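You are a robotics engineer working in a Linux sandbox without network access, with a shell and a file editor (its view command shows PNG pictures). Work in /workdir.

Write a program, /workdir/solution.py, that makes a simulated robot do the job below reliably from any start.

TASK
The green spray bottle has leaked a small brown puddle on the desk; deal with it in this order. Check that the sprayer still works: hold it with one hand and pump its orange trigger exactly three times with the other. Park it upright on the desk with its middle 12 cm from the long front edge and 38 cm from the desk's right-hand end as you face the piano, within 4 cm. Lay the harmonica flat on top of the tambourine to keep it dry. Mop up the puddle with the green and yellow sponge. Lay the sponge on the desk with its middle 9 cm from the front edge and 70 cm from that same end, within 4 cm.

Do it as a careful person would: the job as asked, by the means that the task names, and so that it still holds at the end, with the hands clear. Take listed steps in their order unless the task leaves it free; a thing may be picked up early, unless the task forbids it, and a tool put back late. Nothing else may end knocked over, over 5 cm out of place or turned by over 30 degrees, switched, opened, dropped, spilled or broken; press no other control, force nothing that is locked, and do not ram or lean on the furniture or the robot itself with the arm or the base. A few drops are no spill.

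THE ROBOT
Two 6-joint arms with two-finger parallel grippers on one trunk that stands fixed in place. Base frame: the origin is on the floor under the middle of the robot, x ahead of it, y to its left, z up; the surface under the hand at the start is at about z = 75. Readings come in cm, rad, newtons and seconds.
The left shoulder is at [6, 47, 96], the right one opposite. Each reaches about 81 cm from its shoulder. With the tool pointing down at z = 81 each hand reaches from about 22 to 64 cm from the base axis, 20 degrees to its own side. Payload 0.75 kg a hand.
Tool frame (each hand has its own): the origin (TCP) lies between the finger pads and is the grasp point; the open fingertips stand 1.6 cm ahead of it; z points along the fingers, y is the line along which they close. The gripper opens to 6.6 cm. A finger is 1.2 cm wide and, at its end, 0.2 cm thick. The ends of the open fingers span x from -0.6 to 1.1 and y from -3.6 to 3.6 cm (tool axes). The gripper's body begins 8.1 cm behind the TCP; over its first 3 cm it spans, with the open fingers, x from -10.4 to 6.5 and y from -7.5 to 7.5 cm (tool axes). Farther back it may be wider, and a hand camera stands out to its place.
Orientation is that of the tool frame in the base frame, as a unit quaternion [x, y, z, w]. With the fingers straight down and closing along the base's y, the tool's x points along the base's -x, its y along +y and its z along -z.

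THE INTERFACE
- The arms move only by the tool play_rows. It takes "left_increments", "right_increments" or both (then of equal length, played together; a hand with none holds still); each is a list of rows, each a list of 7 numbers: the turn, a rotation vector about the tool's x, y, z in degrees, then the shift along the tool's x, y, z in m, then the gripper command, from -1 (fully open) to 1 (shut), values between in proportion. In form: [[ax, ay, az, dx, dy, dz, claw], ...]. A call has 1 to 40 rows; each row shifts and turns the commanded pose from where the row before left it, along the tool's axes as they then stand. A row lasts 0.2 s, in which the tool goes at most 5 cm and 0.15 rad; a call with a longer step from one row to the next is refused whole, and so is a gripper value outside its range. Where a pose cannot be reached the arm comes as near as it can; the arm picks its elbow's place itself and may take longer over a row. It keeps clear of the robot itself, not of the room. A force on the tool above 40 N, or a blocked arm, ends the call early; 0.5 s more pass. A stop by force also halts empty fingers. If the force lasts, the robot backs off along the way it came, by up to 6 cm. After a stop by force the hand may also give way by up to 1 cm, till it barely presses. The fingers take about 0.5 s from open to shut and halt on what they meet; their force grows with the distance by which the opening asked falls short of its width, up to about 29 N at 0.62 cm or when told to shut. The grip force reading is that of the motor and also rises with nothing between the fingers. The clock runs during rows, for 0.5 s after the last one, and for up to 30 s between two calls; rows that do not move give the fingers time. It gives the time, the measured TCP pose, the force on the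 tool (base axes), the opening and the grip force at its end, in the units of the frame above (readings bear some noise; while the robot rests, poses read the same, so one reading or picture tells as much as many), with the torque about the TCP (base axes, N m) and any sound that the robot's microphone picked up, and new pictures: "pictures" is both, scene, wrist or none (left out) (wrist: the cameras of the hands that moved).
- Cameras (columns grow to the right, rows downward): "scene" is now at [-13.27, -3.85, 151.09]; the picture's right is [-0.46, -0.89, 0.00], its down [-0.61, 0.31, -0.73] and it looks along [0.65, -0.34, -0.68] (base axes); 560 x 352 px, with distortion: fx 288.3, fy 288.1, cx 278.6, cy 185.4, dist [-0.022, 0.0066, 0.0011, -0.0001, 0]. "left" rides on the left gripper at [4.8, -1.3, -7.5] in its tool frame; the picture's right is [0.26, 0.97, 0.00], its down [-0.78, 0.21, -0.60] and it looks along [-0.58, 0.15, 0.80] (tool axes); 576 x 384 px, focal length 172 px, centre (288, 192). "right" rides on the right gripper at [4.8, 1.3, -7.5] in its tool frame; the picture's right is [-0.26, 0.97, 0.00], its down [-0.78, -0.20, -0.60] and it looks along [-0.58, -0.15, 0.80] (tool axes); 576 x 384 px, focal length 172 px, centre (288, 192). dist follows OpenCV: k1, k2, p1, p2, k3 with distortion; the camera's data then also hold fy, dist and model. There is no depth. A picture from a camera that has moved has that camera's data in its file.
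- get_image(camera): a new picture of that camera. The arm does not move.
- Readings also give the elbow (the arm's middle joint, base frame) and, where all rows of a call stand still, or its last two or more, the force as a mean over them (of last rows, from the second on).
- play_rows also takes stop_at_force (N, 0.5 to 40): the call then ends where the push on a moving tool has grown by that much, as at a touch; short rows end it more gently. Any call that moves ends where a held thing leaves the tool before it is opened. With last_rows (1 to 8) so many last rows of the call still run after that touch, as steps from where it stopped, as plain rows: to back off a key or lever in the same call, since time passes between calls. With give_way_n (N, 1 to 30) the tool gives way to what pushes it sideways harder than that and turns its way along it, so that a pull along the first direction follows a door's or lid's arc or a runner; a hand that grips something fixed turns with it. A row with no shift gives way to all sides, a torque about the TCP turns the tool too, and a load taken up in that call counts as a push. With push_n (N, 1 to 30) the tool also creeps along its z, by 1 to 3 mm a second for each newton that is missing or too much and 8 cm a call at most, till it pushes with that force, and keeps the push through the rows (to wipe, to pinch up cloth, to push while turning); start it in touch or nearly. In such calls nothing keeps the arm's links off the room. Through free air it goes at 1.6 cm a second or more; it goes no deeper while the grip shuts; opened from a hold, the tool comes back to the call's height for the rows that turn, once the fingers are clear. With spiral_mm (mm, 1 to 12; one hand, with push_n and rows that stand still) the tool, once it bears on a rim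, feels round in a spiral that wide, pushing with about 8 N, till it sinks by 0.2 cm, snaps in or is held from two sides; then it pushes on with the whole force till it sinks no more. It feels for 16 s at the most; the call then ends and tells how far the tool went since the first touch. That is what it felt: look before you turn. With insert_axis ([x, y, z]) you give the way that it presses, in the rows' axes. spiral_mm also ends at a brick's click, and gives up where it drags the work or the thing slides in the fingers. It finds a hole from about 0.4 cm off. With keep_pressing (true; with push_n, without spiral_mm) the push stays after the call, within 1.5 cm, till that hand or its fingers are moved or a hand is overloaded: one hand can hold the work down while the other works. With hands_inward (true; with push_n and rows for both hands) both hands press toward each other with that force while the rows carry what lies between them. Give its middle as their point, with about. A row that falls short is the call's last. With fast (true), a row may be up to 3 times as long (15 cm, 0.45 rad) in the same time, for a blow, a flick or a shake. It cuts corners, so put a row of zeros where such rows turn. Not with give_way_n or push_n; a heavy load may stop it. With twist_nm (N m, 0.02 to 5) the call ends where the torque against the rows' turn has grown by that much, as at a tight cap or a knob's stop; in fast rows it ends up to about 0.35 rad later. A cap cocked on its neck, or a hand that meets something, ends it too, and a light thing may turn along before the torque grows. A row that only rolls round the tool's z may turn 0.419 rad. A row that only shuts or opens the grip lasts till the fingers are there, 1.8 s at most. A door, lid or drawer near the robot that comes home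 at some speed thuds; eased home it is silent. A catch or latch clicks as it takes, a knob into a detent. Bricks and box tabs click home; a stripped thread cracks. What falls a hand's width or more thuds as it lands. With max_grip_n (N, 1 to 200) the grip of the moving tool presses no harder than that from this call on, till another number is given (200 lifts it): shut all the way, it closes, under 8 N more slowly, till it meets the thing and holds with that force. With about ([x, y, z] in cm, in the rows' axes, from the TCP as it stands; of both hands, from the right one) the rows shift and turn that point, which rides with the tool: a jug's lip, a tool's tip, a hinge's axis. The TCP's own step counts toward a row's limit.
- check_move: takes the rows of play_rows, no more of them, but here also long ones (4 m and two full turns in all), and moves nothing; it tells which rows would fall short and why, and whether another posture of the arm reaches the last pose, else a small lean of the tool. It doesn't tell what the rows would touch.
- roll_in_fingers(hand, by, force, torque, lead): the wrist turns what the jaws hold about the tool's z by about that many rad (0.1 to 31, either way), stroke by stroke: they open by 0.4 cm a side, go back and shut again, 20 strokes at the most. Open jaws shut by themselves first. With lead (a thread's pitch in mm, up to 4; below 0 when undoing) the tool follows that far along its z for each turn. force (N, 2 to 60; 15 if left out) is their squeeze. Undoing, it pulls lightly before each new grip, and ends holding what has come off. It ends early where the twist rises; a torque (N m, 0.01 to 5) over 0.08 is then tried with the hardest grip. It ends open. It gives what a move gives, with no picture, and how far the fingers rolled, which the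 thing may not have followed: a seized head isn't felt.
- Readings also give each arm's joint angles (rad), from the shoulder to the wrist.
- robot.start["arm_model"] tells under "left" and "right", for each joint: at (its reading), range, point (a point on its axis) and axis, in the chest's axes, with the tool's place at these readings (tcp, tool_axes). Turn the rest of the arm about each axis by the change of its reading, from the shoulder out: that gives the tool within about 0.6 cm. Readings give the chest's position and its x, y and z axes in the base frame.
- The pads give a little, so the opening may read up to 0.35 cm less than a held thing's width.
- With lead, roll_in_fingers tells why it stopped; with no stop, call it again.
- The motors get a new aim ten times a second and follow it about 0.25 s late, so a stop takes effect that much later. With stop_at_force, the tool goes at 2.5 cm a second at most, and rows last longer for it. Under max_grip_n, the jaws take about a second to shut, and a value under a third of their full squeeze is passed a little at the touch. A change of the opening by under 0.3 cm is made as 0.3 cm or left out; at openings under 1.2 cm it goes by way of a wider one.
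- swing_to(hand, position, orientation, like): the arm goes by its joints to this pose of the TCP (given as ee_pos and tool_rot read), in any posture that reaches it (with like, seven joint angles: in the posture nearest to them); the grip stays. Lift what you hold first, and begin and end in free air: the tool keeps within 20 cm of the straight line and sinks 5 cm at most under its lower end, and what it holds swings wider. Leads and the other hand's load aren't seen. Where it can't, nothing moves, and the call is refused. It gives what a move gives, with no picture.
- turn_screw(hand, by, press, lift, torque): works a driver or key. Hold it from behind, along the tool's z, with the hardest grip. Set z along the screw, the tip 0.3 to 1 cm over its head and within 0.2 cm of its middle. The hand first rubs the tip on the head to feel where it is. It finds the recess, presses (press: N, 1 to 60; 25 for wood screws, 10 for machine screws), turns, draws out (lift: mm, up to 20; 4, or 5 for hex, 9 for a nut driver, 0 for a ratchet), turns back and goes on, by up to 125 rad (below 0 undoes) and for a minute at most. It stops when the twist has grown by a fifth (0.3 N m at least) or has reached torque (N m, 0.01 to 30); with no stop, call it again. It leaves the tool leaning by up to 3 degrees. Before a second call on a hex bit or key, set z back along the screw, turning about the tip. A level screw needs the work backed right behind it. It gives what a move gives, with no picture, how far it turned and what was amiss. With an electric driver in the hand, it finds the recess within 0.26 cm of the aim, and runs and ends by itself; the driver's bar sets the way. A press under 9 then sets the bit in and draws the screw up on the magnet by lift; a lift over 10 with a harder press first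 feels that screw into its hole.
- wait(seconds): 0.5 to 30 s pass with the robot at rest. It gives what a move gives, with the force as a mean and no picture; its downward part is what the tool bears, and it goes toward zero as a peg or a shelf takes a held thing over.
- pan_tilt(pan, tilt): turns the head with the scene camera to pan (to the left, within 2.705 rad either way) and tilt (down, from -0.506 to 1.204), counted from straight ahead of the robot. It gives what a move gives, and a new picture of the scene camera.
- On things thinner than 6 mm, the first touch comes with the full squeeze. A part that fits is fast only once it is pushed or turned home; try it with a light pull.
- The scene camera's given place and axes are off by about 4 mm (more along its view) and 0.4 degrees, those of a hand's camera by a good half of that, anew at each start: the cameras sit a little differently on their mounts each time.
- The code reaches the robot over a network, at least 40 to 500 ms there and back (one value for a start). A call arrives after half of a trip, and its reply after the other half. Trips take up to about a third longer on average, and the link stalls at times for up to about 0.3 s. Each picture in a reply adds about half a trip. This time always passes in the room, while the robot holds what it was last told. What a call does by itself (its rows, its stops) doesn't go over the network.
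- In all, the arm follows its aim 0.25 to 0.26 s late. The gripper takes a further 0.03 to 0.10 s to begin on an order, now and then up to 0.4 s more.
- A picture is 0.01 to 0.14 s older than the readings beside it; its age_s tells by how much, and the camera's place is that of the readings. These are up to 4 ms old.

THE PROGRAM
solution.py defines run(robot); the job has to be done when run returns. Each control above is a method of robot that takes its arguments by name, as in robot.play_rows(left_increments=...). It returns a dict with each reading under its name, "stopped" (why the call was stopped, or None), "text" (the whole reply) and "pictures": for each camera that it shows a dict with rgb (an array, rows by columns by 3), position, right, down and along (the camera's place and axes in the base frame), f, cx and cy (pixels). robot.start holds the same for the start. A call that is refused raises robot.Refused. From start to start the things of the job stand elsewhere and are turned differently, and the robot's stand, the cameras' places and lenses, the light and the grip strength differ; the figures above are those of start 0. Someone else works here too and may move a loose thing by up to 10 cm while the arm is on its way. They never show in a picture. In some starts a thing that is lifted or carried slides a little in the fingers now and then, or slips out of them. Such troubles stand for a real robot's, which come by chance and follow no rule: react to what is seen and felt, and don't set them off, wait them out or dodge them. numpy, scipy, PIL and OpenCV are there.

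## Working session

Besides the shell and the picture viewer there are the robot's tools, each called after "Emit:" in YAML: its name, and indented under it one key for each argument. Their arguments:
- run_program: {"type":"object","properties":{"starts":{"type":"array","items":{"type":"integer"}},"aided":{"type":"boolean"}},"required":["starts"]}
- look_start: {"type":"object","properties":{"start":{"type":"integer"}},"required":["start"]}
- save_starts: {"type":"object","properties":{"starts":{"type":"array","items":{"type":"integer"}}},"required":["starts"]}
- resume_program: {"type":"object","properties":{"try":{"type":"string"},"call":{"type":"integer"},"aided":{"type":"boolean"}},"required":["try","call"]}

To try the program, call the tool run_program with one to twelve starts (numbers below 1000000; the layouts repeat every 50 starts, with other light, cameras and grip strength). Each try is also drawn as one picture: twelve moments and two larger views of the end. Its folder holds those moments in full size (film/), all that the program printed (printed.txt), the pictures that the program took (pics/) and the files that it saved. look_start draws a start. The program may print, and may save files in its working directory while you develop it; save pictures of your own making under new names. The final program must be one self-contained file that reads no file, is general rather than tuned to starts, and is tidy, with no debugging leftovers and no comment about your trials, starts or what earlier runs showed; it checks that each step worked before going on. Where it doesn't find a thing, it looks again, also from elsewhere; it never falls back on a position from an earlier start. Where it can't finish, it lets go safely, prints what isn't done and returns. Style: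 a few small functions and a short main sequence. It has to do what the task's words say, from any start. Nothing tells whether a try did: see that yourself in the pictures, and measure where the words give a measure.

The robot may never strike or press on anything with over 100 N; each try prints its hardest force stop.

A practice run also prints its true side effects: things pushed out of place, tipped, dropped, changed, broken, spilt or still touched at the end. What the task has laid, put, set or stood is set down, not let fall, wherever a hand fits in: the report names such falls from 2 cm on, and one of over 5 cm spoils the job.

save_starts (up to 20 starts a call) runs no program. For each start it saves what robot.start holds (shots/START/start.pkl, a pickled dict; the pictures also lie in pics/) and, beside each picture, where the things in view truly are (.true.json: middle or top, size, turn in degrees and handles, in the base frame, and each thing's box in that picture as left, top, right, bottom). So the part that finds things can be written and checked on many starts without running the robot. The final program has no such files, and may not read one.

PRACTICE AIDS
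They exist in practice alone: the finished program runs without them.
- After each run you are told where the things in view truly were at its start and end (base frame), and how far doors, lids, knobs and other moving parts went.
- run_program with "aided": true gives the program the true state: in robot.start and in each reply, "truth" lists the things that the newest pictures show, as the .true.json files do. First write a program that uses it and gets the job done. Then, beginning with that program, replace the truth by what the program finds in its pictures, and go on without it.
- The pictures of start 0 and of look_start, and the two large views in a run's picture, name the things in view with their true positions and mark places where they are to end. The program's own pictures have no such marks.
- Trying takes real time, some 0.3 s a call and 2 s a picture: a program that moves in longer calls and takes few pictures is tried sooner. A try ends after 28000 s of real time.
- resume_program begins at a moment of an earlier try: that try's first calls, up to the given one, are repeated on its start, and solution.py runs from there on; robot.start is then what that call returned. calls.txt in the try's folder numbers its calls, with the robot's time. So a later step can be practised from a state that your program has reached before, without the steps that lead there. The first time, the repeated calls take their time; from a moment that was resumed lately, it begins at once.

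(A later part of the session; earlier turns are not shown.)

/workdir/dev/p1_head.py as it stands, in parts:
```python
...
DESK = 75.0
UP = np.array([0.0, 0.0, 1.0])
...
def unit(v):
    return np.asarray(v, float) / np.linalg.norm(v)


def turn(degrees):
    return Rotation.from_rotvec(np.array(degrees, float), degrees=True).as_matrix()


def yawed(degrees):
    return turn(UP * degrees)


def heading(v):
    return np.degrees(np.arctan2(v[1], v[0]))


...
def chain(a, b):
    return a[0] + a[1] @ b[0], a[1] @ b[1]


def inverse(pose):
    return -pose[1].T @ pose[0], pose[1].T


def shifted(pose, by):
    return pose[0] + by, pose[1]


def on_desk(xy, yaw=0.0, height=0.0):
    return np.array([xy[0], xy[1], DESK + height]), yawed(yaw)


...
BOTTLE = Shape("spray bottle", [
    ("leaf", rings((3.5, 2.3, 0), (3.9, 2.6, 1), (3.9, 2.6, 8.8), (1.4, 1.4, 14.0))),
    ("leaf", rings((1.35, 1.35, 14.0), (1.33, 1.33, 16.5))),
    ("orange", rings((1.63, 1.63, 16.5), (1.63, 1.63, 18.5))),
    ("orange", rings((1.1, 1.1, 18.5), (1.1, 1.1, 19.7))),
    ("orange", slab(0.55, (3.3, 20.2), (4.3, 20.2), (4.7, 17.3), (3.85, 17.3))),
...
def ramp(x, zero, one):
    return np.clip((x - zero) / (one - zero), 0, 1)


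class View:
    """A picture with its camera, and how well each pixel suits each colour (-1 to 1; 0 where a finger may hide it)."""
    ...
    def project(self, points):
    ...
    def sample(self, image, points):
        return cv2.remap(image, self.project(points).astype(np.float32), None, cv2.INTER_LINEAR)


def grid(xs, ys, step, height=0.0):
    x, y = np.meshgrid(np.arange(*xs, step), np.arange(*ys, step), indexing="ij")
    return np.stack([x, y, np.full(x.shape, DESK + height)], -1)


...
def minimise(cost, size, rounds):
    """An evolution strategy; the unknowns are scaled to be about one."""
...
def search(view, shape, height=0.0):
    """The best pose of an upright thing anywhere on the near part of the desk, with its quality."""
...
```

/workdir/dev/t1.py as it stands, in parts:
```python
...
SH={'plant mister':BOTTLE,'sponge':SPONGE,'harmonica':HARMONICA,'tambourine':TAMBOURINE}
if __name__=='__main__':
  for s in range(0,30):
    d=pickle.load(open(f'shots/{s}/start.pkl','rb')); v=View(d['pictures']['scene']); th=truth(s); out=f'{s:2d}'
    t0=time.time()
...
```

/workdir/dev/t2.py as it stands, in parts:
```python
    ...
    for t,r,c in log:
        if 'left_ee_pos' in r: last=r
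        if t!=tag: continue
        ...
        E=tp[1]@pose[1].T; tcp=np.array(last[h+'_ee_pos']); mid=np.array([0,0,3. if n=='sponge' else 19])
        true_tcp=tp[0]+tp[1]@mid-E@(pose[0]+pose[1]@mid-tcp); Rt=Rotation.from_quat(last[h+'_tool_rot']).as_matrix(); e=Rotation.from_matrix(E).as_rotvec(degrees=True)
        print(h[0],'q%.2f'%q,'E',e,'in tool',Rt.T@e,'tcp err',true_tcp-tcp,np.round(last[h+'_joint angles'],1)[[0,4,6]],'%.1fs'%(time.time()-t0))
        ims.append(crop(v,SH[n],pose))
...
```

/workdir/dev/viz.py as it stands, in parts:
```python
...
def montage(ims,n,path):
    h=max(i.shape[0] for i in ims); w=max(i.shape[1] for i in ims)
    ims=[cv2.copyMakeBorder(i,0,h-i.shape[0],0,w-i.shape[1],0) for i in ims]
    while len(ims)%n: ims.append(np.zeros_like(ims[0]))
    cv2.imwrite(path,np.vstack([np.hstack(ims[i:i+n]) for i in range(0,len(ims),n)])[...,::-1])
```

View /workdir/tmp/a.png

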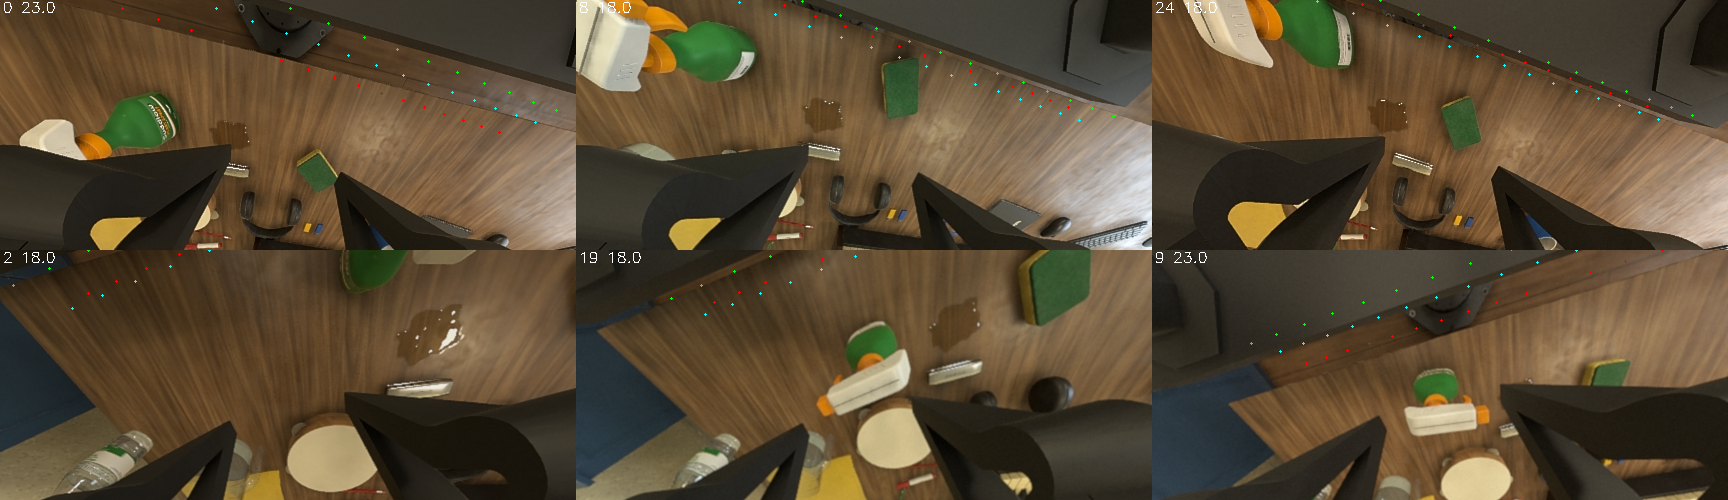

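```bash
cd /workdir; cat > dev/t5.py <<'EOF'
import sys,time; sys.path.insert(0,'dev')
from t1 import *
STEP=0.4; XS=(22,66); YS=(-58,45)
def grain(view,sig):
    g=grid(XS,YS,STEP); m=(view.sample(view.scores['wood'],g)>0.5).astype(np.float32); m=cv2.erode(m,np.ones((3,3)))
    pts=grid((XS[0]-STEP/3,XS[1]+STEP),(YS[0]-STEP/3,YS[1]+STEP),STEP/3)[:g.shape[0]*3,:g.shape[1]*3]
    I=cv2.resize(view.sample(np.log(view.rgb[...,1]),pts),g.shape[1::-1],interpolation=cv2.INTER_AREA)
    def bl(s): return cv2.GaussianBlur(I*m,(0,0),s)/(cv2.GaussianBlur(m,(0,0),s)+1e-3)
    return (np.clip(bl(sig)-bl(sig*4),-.1,.1)*m).astype(np.float32),m
def register(vs,vw,tcp):
    x0=np.zeros(6); g=grid(XS,YS,STEP)
    for sig,doubt,rounds in ((2.5,np.array([.7,.7,.5,3,3,3]),20),(1,np.array([.4,.4,.3,1,1,1]),25)):
        A,ma=grain(vs,sig); B,mb=grain(vw,sig)
        k=(mb>0)&(np.linalg.norm(g-vw.origin,axis=-1)<2.2*(vw.origin[2]-75)); P=g[k][::2]; b=B[k][::2]
        def ncc(x):
            E=turn(x[3:]); o=tcp+x[:3]+E@(vw.origin-tcp); d=(P-vw.origin)@E.T; Q=o+d*((75-o[2])/d[:,2:])
            uv=((Q[:,1::-1]-[YS[0],XS[0]])/STEP).astype(np.float32)[None]
            a=cv2.remap(A,uv,None,cv2.INTER_LINEAR)[0]; w=cv2.remap(ma,uv,None,cv2.INTER_LINEAR)[0]
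            return a@b/np.sqrt(a@a*((b*w)@b)+1e-6)
        x0=x0+doubt*minimise(lambda x:0.003*np.sum(((x0+x*doubt)/[1,1,.6,4,4,4])**2)-ncc(x0+x*doubt),6,rounds)
    return x0,ncc(x0)
if __name__=='__main__':
    st,log=pickle.load(open('runs/004_start0/log.pkl','rb'))
    gain={h:View(st['pictures'][h]).gain for h in ('left','right')}
    vs=View([r['pictures']['scene'] for t,r,c in log if t=='scene'][0])
    def rep(h,last,p,vs,gain):
        t0=time.time(); x,q=register(vs,View(p,gain),np.array(last[h+'_ee_pos'])); Rt=Rotation.from_quat(last[h+'_tool_rot']).as_matrix()
        print(h[0],'q%.2f'%q,'t',np.round(x[:3],1),'E',np.round(x[3:],1),'tool',np.round(Rt.T@x[3:],1),np.round(last[h+'_joint angles'],1)[[0,6]])
    for t,r,c in log:
        if 'left_ee_pos' in r: last=r
        if t=='cal':
            h,p=list(r['pictures'].items())[0]; rep(h,last,p,vs,gain[h])
    for s in range(12):
        d=pickle.load(open(f'shots/{s}/start.pkl','rb'))
        for h in gain: print(s,end=' '); rep(h,d,d['pictures'][h],View(d['pictures']['scene']),None)
EOF
time python3 dev/t5.py
```

```text
l q0.91 t [-0.8  0.5  0.3] E [ 0.4 -1.7 -3.9] tool [-0.5 -1.8  3.9] [0.7 0.7]
l q0.90 t [-0.9  0.7  0.3] E [-0.2 -1.6 -4.1] tool [ 0.2 -1.6  4.1] [0.7 0.7]
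l q0.81 t [-0.6  0.8  0.2] E [ 0.1 -1.5 -4.1] tool [-1.2 -1.   4.1] [ 0.7 -0.1]
l q0.84 t [-0.4  0.9  0.2] E [-0.2 -1.4 -4.4] tool [-1.4 -0.1  4.4] [ 0.7 -0.8]
l q0.82 t [0.3 0.7 0.1] E [-0.2 -1.  -4.3] tool [-0.9  0.6  4.3] [ 0.7 -1.6]
l q0.91 t [-0.8  0.4  0.2] E [-0.3 -1.7 -4. ] tool [ 1.3 -1.1  4. ] [0.7 1.5]
l q0.90 t [-0.5 -0.   0.1] E [ 0.6 -2.4 -4.5] tool [ 2.4 -0.6  4.5] [0.7 2.3]
l q0.91 t [-0.6  0.5  0.3] E [ 0.  -1.1 -4. ] tool [-0.1 -1.2  4. ] [0.7 0.7]
l q0.92 t [-0.8  0.4  0. ] E [-0.5 -1.2 -3.3] tool [ 0.4 -1.2  3.3] [1. 1.]
l q0.90 t [-0.8  0.6  0.1] E [-0.2 -1.2 -3.7] tool [ 0.1 -1.3  3.7] [0.8 0.8]
r q0.90 t [-0.2  1.4 -0. ] E [2.1 0.4 0.6] tool [-2.1  0.4 -0.6] [0.8 0.8]
r q0.90 t [-0.6  1.5 -0.1] E [2.1 0.1 0.5] tool [-1.6 -1.4 -0.5] [0.8 0. ]
r q0.84 t [-0.5  1.2 -0.2] E [2.3 0.2 0.5] tool [-0.2 -2.3 -0.5] [ 0.8 -0.8]
r q0.83 t [-0.3  1.  -0.2] E [2.1 0.3 0.7] tool [ 1.3 -1.7 -0.7] [ 0.8 -1.6]
r q0.90 t [-0.2  1.4 -0. ] E [1.9 0.1 0.8] tool [-1.3  1.4 -0.7] [0.8 1.6]
r q0.87 t [-0.2  1.2  0. ] E [ 2.  -0.1  0.5] tool [-0.1  2.  -0.5] [0.8 2.4]
r q0.85 t [-0.3  1.7 -0.2] E [ 1.6 -0.6  0.6] tool [-1.6 -0.6 -0.6] [0.5 0.5]
r q0.82 t [ 0.   1.6 -0.1] E [ 1.8 -0.2  0. ] tool [-1.8 -0.2  0. ] [0.5 0.5]
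r q0.87 t [-0.   1.5 -0.1] E [ 1.9  0.5 -0.3] tool [-1.9  0.5  0.3] [0.3 0.3]
0 l q0.88 t [-0.5  0.4  0.2] E [-0.9 -1.5 -3.2] tool [ 0.8 -1.5  3.2] [1.1 1.1]
0 r q0.86 t [-0.3  1.5 -0.1] E [ 1.9 -0.3  0.7] tool [-1.9 -0.3 -0.8] [0.7 0.7]
1 l q0.95 t [0.3 0.5 0.4] E [-0.9  2.2 -0.7] tool [0.9 2.2 0.7] [0.9 0.9]
1 r q0.86 t [-0.1 -0.1  0.4] E [ 1.4  0.1 -2.7] tool [-1.5  0.1  2.7] [0.9 0.9]
2 l q0.90 t [-0.4 -0.8 -0. ] E [ 0.  -2.7 -0.2] tool [-0.  -2.7  0.2] [0.9 0.9]
2 r q0.89 t [-0.6 -0.6 -0.2] E [-3.8 -0.5  5.8] tool [ 3.8 -0.5 -5.8] [0.9 0.9]
3 l q0.89 t [ 0.8 -0.1 -0.6] E [0.1 1.4 0.3] tool [-0.1  1.4 -0.3] [1. 1.]
3 r q0.92 t [ 0.7  0.4 -0.1] E [-0.6 -0.7  1.3] tool [ 0.6 -0.8 -1.3] [0.9 0.9]
4 l q0.94 t [-0.4 -0.5 -0. ] E [-1.2  0.6  2.4] tool [ 1.2  0.6 -2.4] [0.9 0.9]
4 r q0.92 t [-0.6 -0.7  0.2] E [0.6 0.8 2.4] tool [-0.5  0.8 -2.4] [0.8 0.8]
5 l q0.91 t [ 0.3 -0.2  0.1] E [ 3.  -2.9 -0.3] tool [-3.  -2.9  0.2] [0.9 0.9]
5 r q0.89 t [ 0.4  0.5 -0.3] E [ 3.3 -0.8  1. ] tool [-3.3 -0.8 -1. ] [0.7 0.7]
6 l q0.90 t [ 0.6 -0.9  0.1] E [-0.7 -2.8  0.3] tool [ 0.7 -2.8 -0.3] [0.9 0.9]
6 r q0.87 t [ 0.4 -0.5  0.3] E [-0.5  0.8 -2.3] tool [0.5 0.8 2.3] [0.9 0.9]
7 l q0.91 t [-1.   0.7  0.2] E [ 1.7  0.5 -1.5] tool [-1.7  0.5  1.5] [0.9 0.9]
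7 r q0.83 t [-0.6 -0.1 -0.1] E [-0.6  4.4  3.1] tool [ 0.6  4.3 -3.1] [0.4 0.4]
8 l q0.94 t [ 0.4  0.5 -0.1] E [ 2.8 -1.  -1.2] tool [-2.8 -1.   1.2] [1. 1.]
8 r q0.88 t [ 0.3 -0.  -0.3] E [ 0.4  1.5 -6.4] tool [-0.5  1.6  6.4] [0.7 0.7]
9 l q0.93 t [ 0.9  0.4 -0.1] E [ 4.  -2.6 -1.6] tool [-4.  -2.6  1.6] [0.9 0.9]
9 r q0.83 t [ 0.4 -0.  -0.3] E [ 3.   4.  -0.1] tool [-3.  4. -0.] [1. 1.]
10 l q0.91 t [-0.8 -0.1 -0.4] E [2.2 0.1 0.1] tool [-2.2  0.1 -0.1] [0.9 0.9]
10 r q0.88 t [-1.3  0.1 -0.7] E [ 0.  -0.  -0.3] tool [-0.  -0.   0.3] [0.9 0.9]
11 l q0.93 t [ 0.5 -0.  -0.5] E [-0.9  2.6  0.5] tool [ 0.9  2.6 -0.4] [0.9 0.9]
11 r q0.89 t [ 0.  -0.1 -0.2] E [-0.7 -3.1 -0.7] tool [ 0.7 -3.1  0.7] [0.7 0.7]
real	0m17.866s
user	0m17.258s
sys	0m0.690s
```

```bash
cd /workdir; cat > dev/t6.py <<'EOF'
import sys,time; sys.path.insert(0,'dev')
from t1 import *
def tip(view,tool,corner):
    # sample the plane of the finger's inner face... in picture space
    c=view.project(tool[0]+tool[1]@corner); d=unit(c-view.project(tool[0]+tool[1]@(corner+[-1,0.7*np.sign(corner[1]),-1])))
    off=np.stack(np.meshgrid(*[np.arange(-16,16,0.25)]*2),-1); uv=(c+off).astype(np.float32)
    red=cv2.remap(view.rgb[...,0],uv,None,cv2.INTER_LINEAR)
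    inside=np.median(red[(np.linalg.norm(off+12*d,axis=-1)<3)]); outside=np.median(red[off@d>6])
    lab,n=ndimage.label(red<(inside+outside)/2); k=np.bincount(lab[np.linalg.norm(off+12*d,axis=-1)<3]).argmax()
    pts=uv[lab==k]; e=pts[np.argsort(pts@d)[-12:]].mean(0)
    return e,c,outside/inside,d
for h in ('left','right'):
  out=[];ims=[]
  for s in range(30):
    d=pickle.load(open(f'shots/{s}/start.pkl','rb')); v=View(d['pictures'][h]); tool=(np.array(d[h+'_ee_pos']),Rotation.from_quat(d[h+'_tool_rot']).as_matrix())
    row=[]
    for sg in (-1,1):
        e,c,k,dd=tip(v,tool,np.array([0.85,3.4*sg,1.6])); row+=[*(e-c),k]
        im=cv2.warpAffine(v.camera['rgb'],np.column_stack([np.eye(2)*2.5,-(c-20)*2.5]),(100,100)); cv2.circle(im,tuple(((e-c+20)*2.5).astype(int).tolist()),2,(255,0,0),-1); ims.append(im)
    out.append(row)
  out=np.array(out); print(h,np.median(out,0),1.48*np.median(np.abs(out-np.median(out,0)),0),'diff',np.std(out[:,:2]-out[:,3:5],0))
  if h=='left': montage(ims,16,'tmp/a.png')
EOF
python3 dev/t6.py
```

```text
left [ 2.18 -0.11  2.31 -0.56 -0.08  4.14] [5.26 3.42 0.43 2.4  2.17 0.43] diff [5.13 2.52]
right [ 1.58 -0.66  2.92 -1.97 -0.09  2.73] [4.59 2.19 0.23 4.02 4.81 0.37] diff [7.33 5.62]
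```

View /workdir/tmp/a.png

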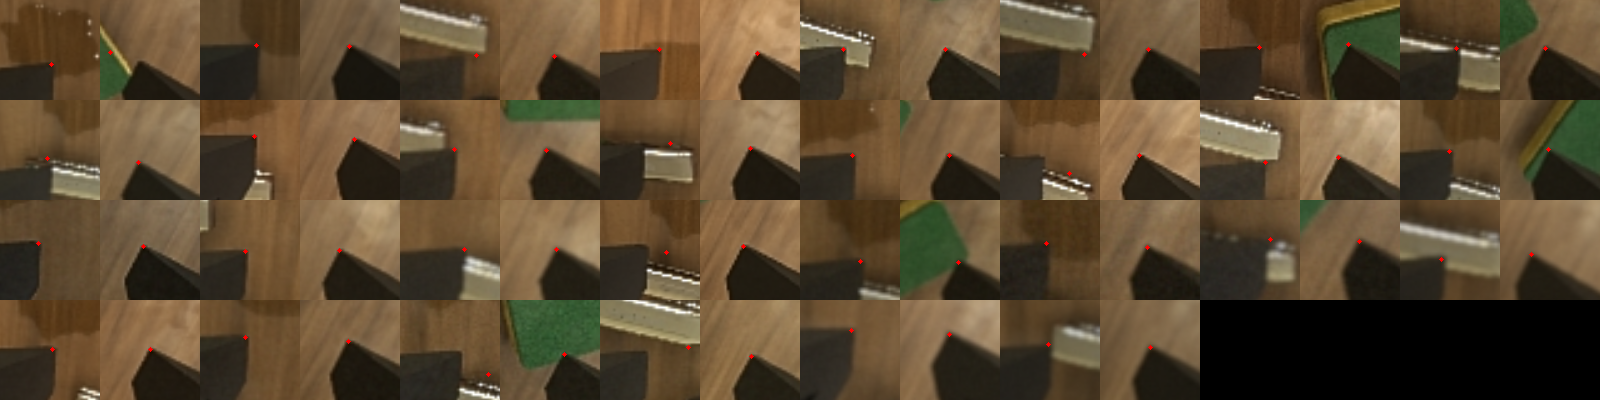

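```bash
cd /workdir; cat > dev/t6.py <<'EOF'
import sys,time; sys.path.insert(0,'dev')
from t1 import *
def tip(view,tool,side,ridge):
    corner=np.array([0.85,3.4*side,1.6])
    c,a,b=view.project(tool[0]+(corner+[[0,0,0],[-1,0,0],[ridge[0],ridge[1]*side,-1]])@tool[1].T)
    offsets=np.stack(np.meshgrid(*[np.arange(-28,28.1,0.25)]*2),-1)
    dark=ramp(cv2.remap(view.rgb.max(axis=2),(c+offsets).astype(np.float32),None,cv2.INTER_LINEAR),90,55).astype(np.float32)
    small=offsets[64:-64,64:-64]; disc=np.linalg.norm(small,axis=-1)<12
    wedge=((small@np.linalg.inv([a-c,b-c]))>=0).all(axis=-1)
    resp=cv2.matchTemplate(dark,(disc*(2.*wedge-1)).astype(np.float32),cv2.TM_CCORR)/(disc&wedge).sum()
    _,q,_,at=cv2.minMaxLoc(resp)
    return c+np.array(at)/4-16,c,q
for ridge in ((0.1,0.6),(0.2,0.6),(0.2,0.8),(0.3,0.7),(0.1,0.8),(0.35,0.9)):
 for h in ('left',):
  out=[];ims=[]
  for s in range(30):
    d=pickle.load(open(f'shots/{s}/start.pkl','rb')); v=View(d['pictures'][h]); tool=(np.array(d[h+'_ee_pos']),Rotation.from_quat(d[h+'_tool_rot']).as_matrix())
    row=[]
    for sg in (-1,1):
        e,c,k=tip(v,tool,sg,ridge); row+=[*(e-c),k]
        im=cv2.warpAffine(v.camera['rgb'],np.column_stack([np.eye(2)*2.5,-(c-20)*2.5]),(100,100)); cv2.circle(im,tuple(((e-c+20)*2.5).astype(int).tolist()),2,(255,0,0),-1); ims.append(im)
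    out.append(row)
  out=np.array(out); print(ridge,np.mean(out,0),np.std(out,0),'diff',np.std(out[:,:2]-out[:,3:5],0),out[:,[2,5]].min(0))
  if ridge==(0.2,0.8): montage(ims,16,'tmp/a.png')
EOF
python3 dev/t6.py
```

```text
(0.1, 0.6) [ 1.76 -1.16  0.78 -1.18 -1.02  0.89] [2.96 3.36 0.14 3.95 3.67 0.16] diff [4.27 2.73] [0.43 0.25]
(0.2, 0.6) [ 1.77 -0.54  0.8  -1.43 -0.5   0.9 ] [2.97 3.28 0.13 3.93 3.67 0.15] diff [4.24 2.68] [0.48 0.32]
(0.2, 0.8) [ 1.73 -0.17  0.8  -1.56 -0.35  0.89] [2.95 3.31 0.13 3.92 3.67 0.15] diff [4.22 2.64] [0.51 0.33]
(0.3, 0.7) [ 1.77  0.28  0.8  -1.75  0.03  0.89] [2.94 3.28 0.12 3.91 3.66 0.14] diff [4.2  2.64] [0.53 0.36]
(0.1, 0.8) [ 1.74 -0.72  0.79 -1.32 -0.77  0.9 ] [2.97 3.33 0.13 3.95 3.67 0.16] diff [4.26 2.68] [0.47 0.28]
(0.35, 0.9) [ 1.77  0.65  0.8  -1.89  0.29  0.88] [2.94 3.24 0.11 3.86 3.66 0.14] diff [4.15 2.62] [0.54 0.37]
```

View /workdir/tmp/a.png

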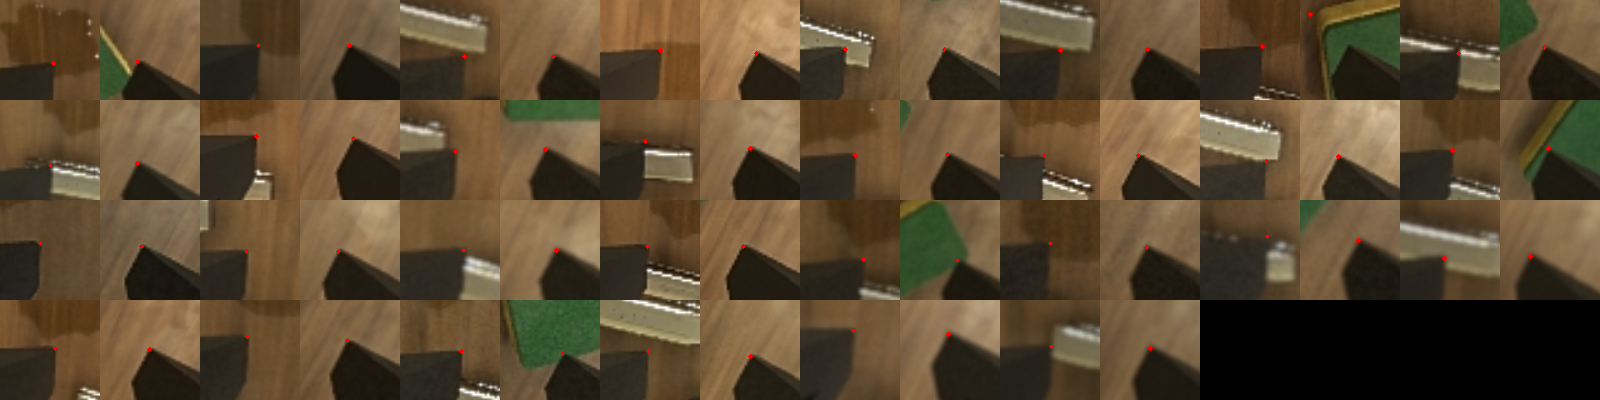

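```bash
cd /workdir; python3 - <<'EOF'
s=open('dev/p1_head.py').read()
s+='''

def grain(view, blur):
    """The desk's wood grain seen from above, and where it shows."""
    step = GRAIN[2]
    shows = cv2.erode((view.sample(view.scores["wood"], grid(*GRAIN)) > 0.5).astype(np.float32), np.ones((3, 3)))
    shade = sum(view.sample(np.log(view.rgb[..., 1]), grid(*GRAIN) + [0, dy, 0]) for dy in (-step / 3, 0, step / 3)) / 3
    fine, coarse = (cv2.GaussianBlur(shade * shows, (0, 0), s) / (cv2.GaussianBlur(shows, (0, 0), s) + 1e-3)
                    for s in (blur, 4 * blur))
    return (np.clip(fine - coarse, -0.1, 0.1) * shows).astype(np.float32), shows


GRAIN = (22, 66), (-58, 50), 0.4


def register(view, scene, pivot):
    """The shift, and the turn about pivot, that lay a hand camera's wood grain on the head camera's; and how well."""
    spots = grid(*GRAIN)
    close = np.linalg.norm(spots - view.origin, axis=-1) < 2.2 * (view.origin[2] - DESK)
    error = np.zeros(6)
    for blur, doubt in ((2.5, [0.7, 0.7, 0.5, 3, 3, 3]), (1.0, [0.4, 0.4, 0.3, 1, 1, 1])):
        (wanted, shown), (seen, shows) = grain(scene, blur), grain(view, blur)
        use = close & (shows > 0)
        if use.sum() < 500:
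            return error[:3], np.eye(3), 0.0
        rays, seen = spots[use][::2] - view.origin, seen[use][::2]

        def agreement(change):
            rot = turn(change[3:])
            origin, turned = pivot + change[:3] + rot @ (view.origin - pivot), rays @ rot.T
            hits = origin + turned * (DESK - origin[2]) / turned[:, 2:]
            cells = ((hits - spots[0, 0])[None, :, 1::-1] / GRAIN[2]).astype(np.float32)
            there, weight = (cv2.remap(image, cells, None, cv2.INTER_LINEAR)[0] for image in (wanted, shown))
            return there @ seen / np.sqrt((there @ there) * (weight * seen @ seen) + 1e-6)

        def cost(x):
            change = error + x * doubt
            return 0.003 * np.sum((change / [1, 1, 0.6, 4, 4, 4]) ** 2) - agreement(change)
        error = error + minimise(cost, 6, 22) * doubt
    return error[:3], turn(error[3:]), agreement(error)


def lens_error(view, tool):
    """How far a hand camera lies from its given place (tool axes), by the open fingertips; and how clearly they show."""
    window = np.stack(np.meshgrid(*[np.arange(-28, 28.1, 0.25)] * 2), -1)
    patch = window[64:-64, 64:-64]
    across, aside, clarity = np.zeros((3, 3)), np.zeros(3), 1.0
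    for side in (-1, 1):
        corner = np.array([0.85, 3.3 * side, 1.6])
        tip, end, ridge = view.project(tool[0] + (corner + [[0, 0, 0], [-1, 0, 0], [0.25, 0.75 * side, -1]]) @ tool[1].T)
        dark = ramp(cv2.remap(view.rgb.max(axis=2), (tip + window).astype(np.float32), None, cv2.INTER_LINEAR), 90, 55)
        wedge = (patch @ np.linalg.inv([end - tip, ridge - tip]) >= 0).all(axis=-1)
        template = ((np.linalg.norm(patch, axis=-1) < 12) * (2.0 * wedge - 1)).astype(np.float32)
        _, score, _, cell = cv2.minMaxLoc(cv2.matchTemplate(dark, template, cv2.TM_CCORR))
        pixel = tip + np.array(cell) / 4 - 16 + 0.5
        ray = unit(tool[1].T @ view.axes.T @ [pixel[0] - view.camera["cx"], pixel[1] - view.camera["cy"], view.camera["f"]])
        off_ray = np.eye(3) - np.outer(ray, ray)
        across, aside = across + off_ray, aside + off_ray @ (corner - tool[1].T @ (view.origin - tool[0]))
        clarity = min(clarity, score / (template > 0).sum())
    return np.linalg.solve(across + 0.05 * np.eye(3), aside), clarity
'''
open('dev/p1_head.py','w').write(s)
EOF
cat > dev/p2_arm.py <<'EOF'


# ---------------------------------------------------------------- the arms

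UPPER_ARM, FOREARM, HAND = 30.59, 30.0, 20.0
OPENING = 6.6
LEVEL, DOWN = turn([0, 90, 0]), turn([0, 180, 0])
CLEAR_HEIGHT = DESK + 30


class Arm:
    """One arm. Its poses are corrected to what the head camera sees; only aim is kept as the motors read it.

    Joints are: azimuth, rise of the upper arm, rise of the forearm, and the wrist's roll, pitch and roll.
    """

    def __init__(self, robot, side):
        self.robot, self.side, self.reply = robot, side, robot.start
        self.shoulder = np.add(robot.start["chest position"], robot.start["arm_model"][side]["point"][1])
        self.offset, self.twist = np.zeros(3), np.zeros(3)
        self.lens, self.clarity = np.zeros(3), 0.7
        self.gain = View(robot.start["pictures"][side]).gain
        self.claw = -1.0
        self.aim = self.reading()

    def reading(self):
        return (np.array(self.reply[self.side + "_ee_pos"], float),
                Rotation.from_quat(self.reply[self.side + "_tool_rot"]).as_matrix())

    def width(self):
        return self.reply[self.side + "_width"]

    def pose(self):
        return self.corrected(self.reading(), 1)

    def corrected(self, pose, way):
        """A read pose as it truly is (way 1), or the reverse (way -1)."""
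        return pose[0] + way * self.offset, self.links(self.joints(pose) + way * np.r_[0, 0, 0, self.twist])[2][1]

    def joints(self, pose):
        wrist = pose[0] - HAND * pose[1][:, 2] - self.shoulder
        span = min(np.linalg.norm(wrist), UPPER_ARM + FOREARM - 0.01)
        azimuth, rise = np.arctan2(wrist[1], wrist[0]), np.arctan2(wrist[2], np.hypot(*wrist[:2]))
        upper = rise + np.arccos((UPPER_ARM ** 2 + span ** 2 - FOREARM ** 2) / (2 * UPPER_ARM * span))
        lower = rise - np.arccos((FOREARM ** 2 + span ** 2 - UPPER_ARM ** 2) / (2 * FOREARM * span))
        forearm = Rotation.from_euler("ZY", [azimuth, -lower]).as_matrix()
        return np.r_[azimuth, upper, lower, Rotation.from_matrix(forearm.T @ pose[1] @ LEVEL.T).as_euler("XYX")]

    def links(self, joints):
        """The elbow, the wrist and the tool's pose."""
        upper, lower = Rotation.from_euler("ZY", [[joints[0], -joints[1]], [joints[0], -joints[2]]]).as_matrix()
        elbow = self.shoulder + UPPER_ARM * upper[:, 0]
        wrist = elbow + FOREARM * lower[:, 0]
        rot = lower @ Rotation.from_euler("XYX", joints[3:]).as_matrix() @ LEVEL
        return elbow, wrist, (wrist + HAND * rot[:, 2], rot)

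    def play(self, poses, claws=None, **options):
        """Lead the aim through the poses, a row each. Gives False if something stopped it."""
        rows = []
        for pose, claw in zip(poses, [self.claw] * len(poses) if claws is None else claws):
            step = chain(inverse(self.aim), pose)
            rows.append(np.r_[Rotation.from_matrix(step[1]).as_rotvec(degrees=True), step[0] / 100, claw].tolist())
            self.aim, self.claw = pose, claw
        for first in range(0, len(rows), 40):
            self.reply = self.robot.play_rows(**{self.side + "_increments": rows[first:first + 40]}, **options)
            if self.reply["stopped"]:
                self.aim = self.reading()
                return False
        return True

    def line(self, aim, pace):
        """Poses on a straight line to aim, easing in and out; the joints choose which way round the tool turns."""
        start, end = self.joints(self.aim), self.joints(aim)
        turning = np.abs(end - start).sum()
        count = int(max(np.linalg.norm(aim[0] - self.aim[0]) / pace, turning / 0.09)) + 1
        shares = 0.5 - 0.5 * np.cos(np.pi * np.arange(1, count) / count)
        return [(self.aim[0] + s * (aim[0] - self.aim[0]), self.links(start + s * (end - start))[2][1])
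                for s in shares] + [aim]

    def move(self, goal, pace=2.0, **options):
        return self.play(self.line(self.corrected(goal, -1), pace), **options)

    def nudge(self, by, pace=1.0, **options):
        return self.play(self.line(shifted(self.aim, by), pace), **options)

    def travel(self, goal):
        """Go up clear of the things on the desk, across and down to goal."""
        start, end = self.joints(self.aim), self.joints(self.corrected(goal, -1))
        stops, poses = [start, self.raised(start), self.raised(end), end], []
        for a, b in zip(stops, stops[1:]):
            count = int(np.ceil(np.abs(b - a) @ [18, 7, 12, 7.5, 7.5, 7.5]))
            poses += [self.links(a + (b - a) * (k + 1) / count)[2] for k in range(count)]
        return self.play(poses)

    def raised(self, joints):
        while self.links(joints)[2][0][2] < CLEAR_HEIGHT and joints[2] < 1.0:
            joints = joints + [0, 0.02, 0.02, 0, 0, 0]
        return joints

    def settle(self, goal, within=0.25):
        """In free air, shift the aim until the soft joints have truly brought the tool to goal."""
        gain = np.ones(3)
        for _ in range(7):
            now = self.pose()
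            miss, swivel = goal[0] - now[0], goal[1] @ now[1].T
            if np.all(np.abs(miss) < within) and Rotation.from_matrix(swivel).magnitude() < 0.03:
                return True
            aim = self.aim[0] + gain * miss, swivel @ self.aim[1]
            if np.linalg.norm(aim[0] - miss - self.reading()[0]) > 5 or not self.play(self.line(aim, 1.5)):
                return False
            stuck = np.abs(self.pose()[0] - now[0]) < 0.3 * np.abs(miss)
            gain = np.where(stuck & (np.abs(miss) < 0.6), np.minimum(2 * gain, 4), 1)
        return False

    def jaws(self, width, rows=4):
        claw = float(np.clip(1 - 2 * width / OPENING, -1, 1))
        self.play([self.aim] * (rows + 2), [*np.linspace(self.claw, claw, rows + 1)[1:], claw, claw])

    def look(self, scene=None):
        """A corrected view of the hand camera. With the head camera's scene, the arm's errors are measured anew."""
        view = View(self.robot.get_image(camera=self.side)["pictures"][self.side], self.gain)
        read = self.reading()
        if self.width() > OPENING - 0.1:
            lens, clarity = lens_error(view, read)
            if clarity > self.clarity and np.linalg.norm(lens) < 0.8:
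                self.lens, self.clarity = lens, clarity
        mount = chain(inverse(read), (view.origin + read[1] @ self.lens, view.axes.T))

        def place_camera():
            view.origin, axes = chain(self.pose(), mount)
            view.axes = axes.T
        place_camera()
        if scene:
            now = self.pose()
            shift, rot, agreement = register(view, scene, now[0])
            note('register', self.side, shift, Rotation.from_matrix(rot).as_rotvec(degrees=True), agreement, 'lens', self.lens, self.clarity)
            if agreement > 0.7:
                joints = self.joints(read)
                forearm = self.links(joints * [1, 1, 1, 0, 0, 0])[2][1] @ LEVEL.T
                wrist = Rotation.from_matrix(forearm.T @ rot @ now[1] @ LEVEL.T).as_euler("XYX")
                self.offset, self.twist = self.offset + shift, (wrist - joints[3:] + np.pi) % (2 * np.pi) - np.pi
                place_camera()
        return view
EOF
cat > dev/debug.py <<'EOF'


# ---- development only
import pickle, traceback
np.set_printoptions(precision=2, suppress=True, linewidth=200)
_LOG, _STATE = [], {}
def note(*a):
    print('[%d %.0fs]' % (len(_LOG), _STATE.get('clock', 0)), *[('%.2f' % v) if isinstance(v, (float, np.floating)) else v for v in a])
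class _Rec:
    def __init__(s, robot): s._r = robot; s.start = robot.start; s.Refused = robot.Refused
    def __getattr__(s, n):
        def call(**kw):
            rep = getattr(s._r, n)(**kw); _LOG.append((n, kw, dict(rep)))
            if 'clock' in rep: _STATE['clock'] = rep['clock']
            if rep.get('stopped'): note('STOPPED', str(rep['stopped'])[:200])
            for k in rep:
                if 'sound' in k or 'hear' in k: note('SOUND', k, rep[k])
            return rep
        return call
_FITS = []
_fit = fit
def fit(view, shape, guess, doubt, rounds=30):
    out = _fit(view, shape, guess, doubt, rounds)
    if rounds > 6:
        call = max([i for i, l in enumerate(_LOG) for p in (l[2].get('pictures') or {}).values() if p is view.camera] or [-1])
        _FITS.append((call, shape.name, view.origin.copy(), view.axes.copy(), view.gain, out))
    return out
_run = run
def run(robot):
    try: _run(_Rec(robot))
    except Exception: traceback.print_exc(); print(traceback.format_exc()[-1500:])
    finally: pickle.dump((robot.start, _LOG, _FITS), open('log.pkl', 'wb'))
EOF
cat > dev/e3.py <<'EOF'


def show(tag, arm, goal=None):
    p = arm.pose()
    note(tag, arm.side, p[0], 'miss', None if goal is None else goal[0] - p[0], 'lag', arm.reading()[0] - arm.aim[0], 'F', arm.reply[arm.side + '_contact_force'], 'w', arm.width(), arm.reply[arm.side + '_gripper_force'])

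def run(robot):
    left, right = Arm(robot, 'left'), Arm(robot, 'right')
    rest = {left: (np.array([33., 36, 108]), yawed(-90) @ DOWN), right: (np.array([33., -40, 108]), yawed(90) @ DOWN)}
    for arm in (right, left):
        arm.nudge(UP * max(0, 107 - arm.aim[0][2]))
        arm.travel(rest[arm])
    scene = View(robot.pan_tilt(pan=-0.2, tilt=0.95)['pictures']['scene'])
    left.look(scene); right.look(scene)
    bottle, q = search(scene, BOTTLE); note('bottle', bottle[0], heading(bottle[1][:, 0]), q)
    want = -105
    opts = []
    for flip in (0, 180):
        g = (np.array([0.3, 0, 20.9]), yawed(flip) @ DOWN)
        opts.append((max(abs(right.joints(chain(b, g))[5]) for b in (bottle, on_desk([33, -11], want))), flip, g))
    g = min(opts)[2]
    hover = shifted(chain(bottle, g), UP * 6)
    right.travel(hover); right.settle(hover, 0.5); show('hover', right, hover)
    v = right.look(scene)
    bottle, q = fit(v, BOTTLE, bottle, (0.7, 0.7, 0.3, 0, 0, 5)); note('bottle', bottle[0], heading(bottle[1][:, 0]), q)
    grasp = chain(bottle, g)
    right.settle(shifted(grasp, UP * 4.5), 0.3); right.settle(grasp); show('grasp', right, grasp)
    right.jaws(0); show('shut', right)
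    right.look()
    up = shifted(grasp, UP * 2.5); right.settle(up, 0.4); show('up', right, up)
    spot = on_desk([33, -11], want, 2.5)
    right.move(shifted(chain(spot, g), UP * 0.5)); right.settle(chain(spot, g), 0.4); show('spot', right, chain(spot, g))
    right.look()
    pinch = (np.array([1.6, 0, 15.8]), yawed(90) @ LEVEL)
    def short(b, d): return chain(chain(b, pinch), (-UP * d, np.eye(3)))
    b = spot
    left.move(shifted(short(b, 10), UP * 4)); left.move(short(b, 8)); show('standoff', left, short(b, 8))
    for d, doubt in ((5, (1, 1, 1, 4, 4, 4)), (3.0, (.3, .3, .3, 2, 2, 2)), (2.4, (.2, .2, .2, 2, 2, 2))):
        b, q = fit(left.look(), BOTTLE, b, doubt); note('b', b[0], Rotation.from_matrix(b[1]).as_euler('ZYX', degrees=True), q)
        ok = left.settle(short(b, d), 0.12); show(f'short {d} {ok}', left, short(b, d))
    b, q = fit(left.look(), BOTTLE, b, (.2, .2, .2, 2, 2, 2)); note('b', b[0], Rotation.from_matrix(b[1]).as_euler('ZYX', degrees=True), q)
    left.settle(short(b, 0.2), 0.15); show('in', left, short(b, 0.2))
    left.look(); robot.get_image(camera='scene')
    home = left.aim
    for k in range(3):
        ws = [6.0, 5.5, 5.0, 4.5, 4.0, 3.6, 3.6]
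        left.play([shifted(home, -b[1][:, 0] * np.clip((5.8 - w) / 2, 0, 0.8)) for w in ws], [1 - 2 * w / OPENING for w in ws]); show('squeezed', left)
        if k == 0: print(left.reply['text'][:900])
        left.look(); robot.get_image(camera='scene')
        ws = [4.2, 4.8, 5.4, 6.0, 6.6, 6.6]
        left.play([shifted(home, -b[1][:, 0] * np.clip((5.8 - w) / 2, 0, 0.8)) for w in ws], [1 - 2 * w / OPENING for w in ws]); show('open', left)
        b, q = fit(left.look(), BOTTLE, b, (.3, .3, .3, 2, 2, 2)); note('b', b[0], Rotation.from_matrix(b[1]).as_euler('ZYX', degrees=True), q)
    left.nudge(-left.pose()[1][:, 2] * 9); left.move(rest[left])
    park = chain(on_desk([35, -32], want), g)
    right.move(shifted(park, UP * 2.5)); right.settle(shifted(park, UP * 2.5), 0.4); show('over', right)
    right.settle(shifted(park, UP * 1.3), 0.4); show('low', right)
    right.nudge(-UP * 3, stop_at_force=5); show('touch', right, park); print(right.reply['text'][:300])
    right.nudge(UP * 0); show('still', right, park)
    right.jaws(6.6); show('open', right, park)
    right.nudge(UP * 8); show('off', right, park)
    right.travel(rest[right]); robot.get_image(camera='scene')
EOF
cat dev/p1_head.py dev/p2_arm.py dev/e3.py dev/debug.py > solution.py; python3 -c "
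import sys,pickle; sys.path.insert(0,'.')
from solution import *
d=pickle.load(open('shots/3/start.pkl','rb'))
class R: start=d
for s in ('left','right'):
    a=Arm(R,s); q=a.joints(a.aim); print(q,d[s+'_joint angles'],a.links(q)[0],d[s+'_elbow'],a.pose()[0]); print(lens_error(View(d['pictures'][s]),a.aim))
"
```

```text
[-1.04  1.23  0.1  -0.    1.68 -1.04] [1.04, 0.14, 0.0, 1.333, 0.0, 1.679, 1.04] [ 11.1   38.28 124.86] [11.1, 38.3, 124.9] [ 26.05  12.71 107.81]
(array([-0.06, -0.16,  0.17]), np.float64(0.893016400728416))
[ 0.89  1.15 -0.06 -0.    1.53  0.89] [0.894, 0.225, 0.0, 1.403, 0.0, 1.527, 0.89] [ 13.82 -37.28 123.92] [13.81, -37.3, 123.89] [ 32.44 -14.14 102.22]
(array([-0.15,  0.13, -0.33]), np.float64(0.2978970756382165))
```

Emit:
run_program:
  starts: [0]
  aided: true

```text
start 0: the program ran to its end; ended at 129 s after 68 calls; force stops 0; side effects: none; picture: runs/005_start0/film.png
truly, at the start (base frame, cm): plant mister middle [37.6, -18.0, 86.2], turned -168.0 degrees; desk front strip top [36.5, 45.0, 75.0], turned -90.0 degrees; harmonica middle [47.0, -5.0, 76.0], turned -90.0 degrees; tambourine middle [60.5, -19.1, 77.4], turned -90.0 degrees; sponge middle [43.1, 16.6, 76.6]; water jug middle [58.0, -42.0, 82.2], turned 110.0 degrees; wireless headphones middle [61.0, 7.0, 78.7], turned -90.0 degrees
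truly, at the end (base frame, cm): plant mister middle [35.2, -34.9, 86.2], turned 75.0 degrees; plant mister trigger middle [34.4, -37.9, 93.0], turned to -0.0 degrees (shut 0.0, open 20.0); desk front strip top [36.5, 45.0, 75.0], turned -90.0 degrees; harmonica middle [47.0, -5.0, 76.0], turned -90.0 degrees; tambourine middle [60.5, -19.1, 77.4], turned -90.0 degrees; sponge middle [43.1, 16.6, 76.6]; water jug middle [58.0, -42.0, 82.2], turned 110.0 degrees; water bottle middle [52.2, -65.8, 85.6], turned -90.0 degrees; mug middle [61.0, 42.0, 79.7], turned -60.0 degrees
truly, parts that move: plant mister trigger turns from 0 (shut) to 20 (open) degrees: -0 at the start, -0 to 20 on the way, -0 at the end
ght_tool_rot: [-0.605, 0.796, -0.016, -0.015]
right_contact_force: [-3.1, -1.8, -7.9]
right_mean force: [-2.55, -1.76, -7.3]
right_wrist_torque: [-0.36, 0.16, -0.07]
right_width: 2.37
right_gripper_force: 28.3
right_joint angles: [0.911, 0.314, 0.0, 1.398, -0.023, 1.466, -0.387]
right_elbow: [15.2, -35.21, 122.72]
left joints allow a turn about the tool's z of: [5.061, -0.873]
chest position: [0.01, -0.0, 95.99]
chest axes: [[1.0, 0.0, -0.0001], [0.0, 1.0, 0.0], [0.0001, 0.0, 1.0]]
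head pan, tilt: [-0.19
[44 79s] open left [ 35.02 -11.05  95.22] miss None lag [-0.04  0.04  0.34] F [-5.8, 25.2, 5.3] w 6.59 0.10
[45 79s] b [37.18 -8.79 79.89] [-101.71    2.99    5.46] 0.32
[46 82s] SOUND heard click
[46 82s] squeezed left [ 34.99 -10.82  94.9 ] miss None lag [-0.23 -0.51 -0.02] F [3.8, -27.0, -0.3] w 4.56 24.30
[49 84s] open left [ 35.   -11.2   95.17] miss None lag [-0.06 -0.11  0.29] F [-4.0, 24.2, 5.4] w 6.59 0.10
[50 84s] b [37.5  -8.98 80.23] [-102.17    2.68    6.  ] 0.34
[51 87s] SOUND heard click
[51 87s] squeezed left [ 35.07 -10.73  94.22] miss None lag [-0.16 -0.42 -0.7 ] F [3.2, -26.4, -0.2] w 4.24 28.60
[54 89s] open left [ 34.98 -11.2   95.09] miss None lag [-0.08 -0.11  0.21] F [-4.1, 24.7, 5.5] w 6.59 0.20
[55 89s] b [37.78 -9.19 80.36] [-102.69    2.18    6.53] 0.32
[61 117s] over right [ 34.95 -32.2   98.36] miss None lag [ 0.06  0.27 -0.94] F [13.3, 5.9, -3.7] w 2.37 29.10
[62 118s] low right [ 34.83 -32.33  97.55] miss None lag [-0.03  0.23 -0.59] F [13.0, 6.6, -2.3] w 2.37 28.90
[63 120s] STOPPED stopped in row 4 (right hand): the force on the tool changed by as much as was asked; the commanded pose now lies on the row's line, as far along as the tool got
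[63 120s] touch right [ 34.72 -32.45  95.99] miss [ 0.2   0.16 -0.09] lag [0. 0. 0.] F [-5.1, -2.4, -7.6] w 2.37 29.10
clock: 119.5
left_ee_pos: [33.23, 34.63, 107.23]
left_tool_rot: [0.683, 0.73, -0.018, -0.01]
left_contact_force: [4.7, -0.5, 4.7]
left_wrist_torque: [0.06, 0.39, -0.02]
left_width: 6.59
left_gripper_force: 0.1
left_joint angles: [0.408, -0.178, 0.0, 1.728, 0.026, 1.623, -1.096]
left_elbow: [6.5, 46.
[64 120s] still right [ 34.71 -32.46  96.  ] miss [ 0.21  0.17 -0.1 ] lag [-0.01 -0.01  0.01] F [-5.2, -0.9, -8.3] w 2.37 28.60
[65 123s] open right [ 34.7 -32.5  96. ] miss [ 0.22  0.21 -0.1 ] lag [-0.02 -0.05  0.01] F [-4.1, -2.0, -2.8] w 6.59 0.00
[66 126s] off right [ 34.86 -32.48 103.33] miss [ 0.06  0.19 -7.43] lag [ 0.14 -0.03 -0.66] F [-0.1, -1.6, -10.5] w 6.59 0.10
```

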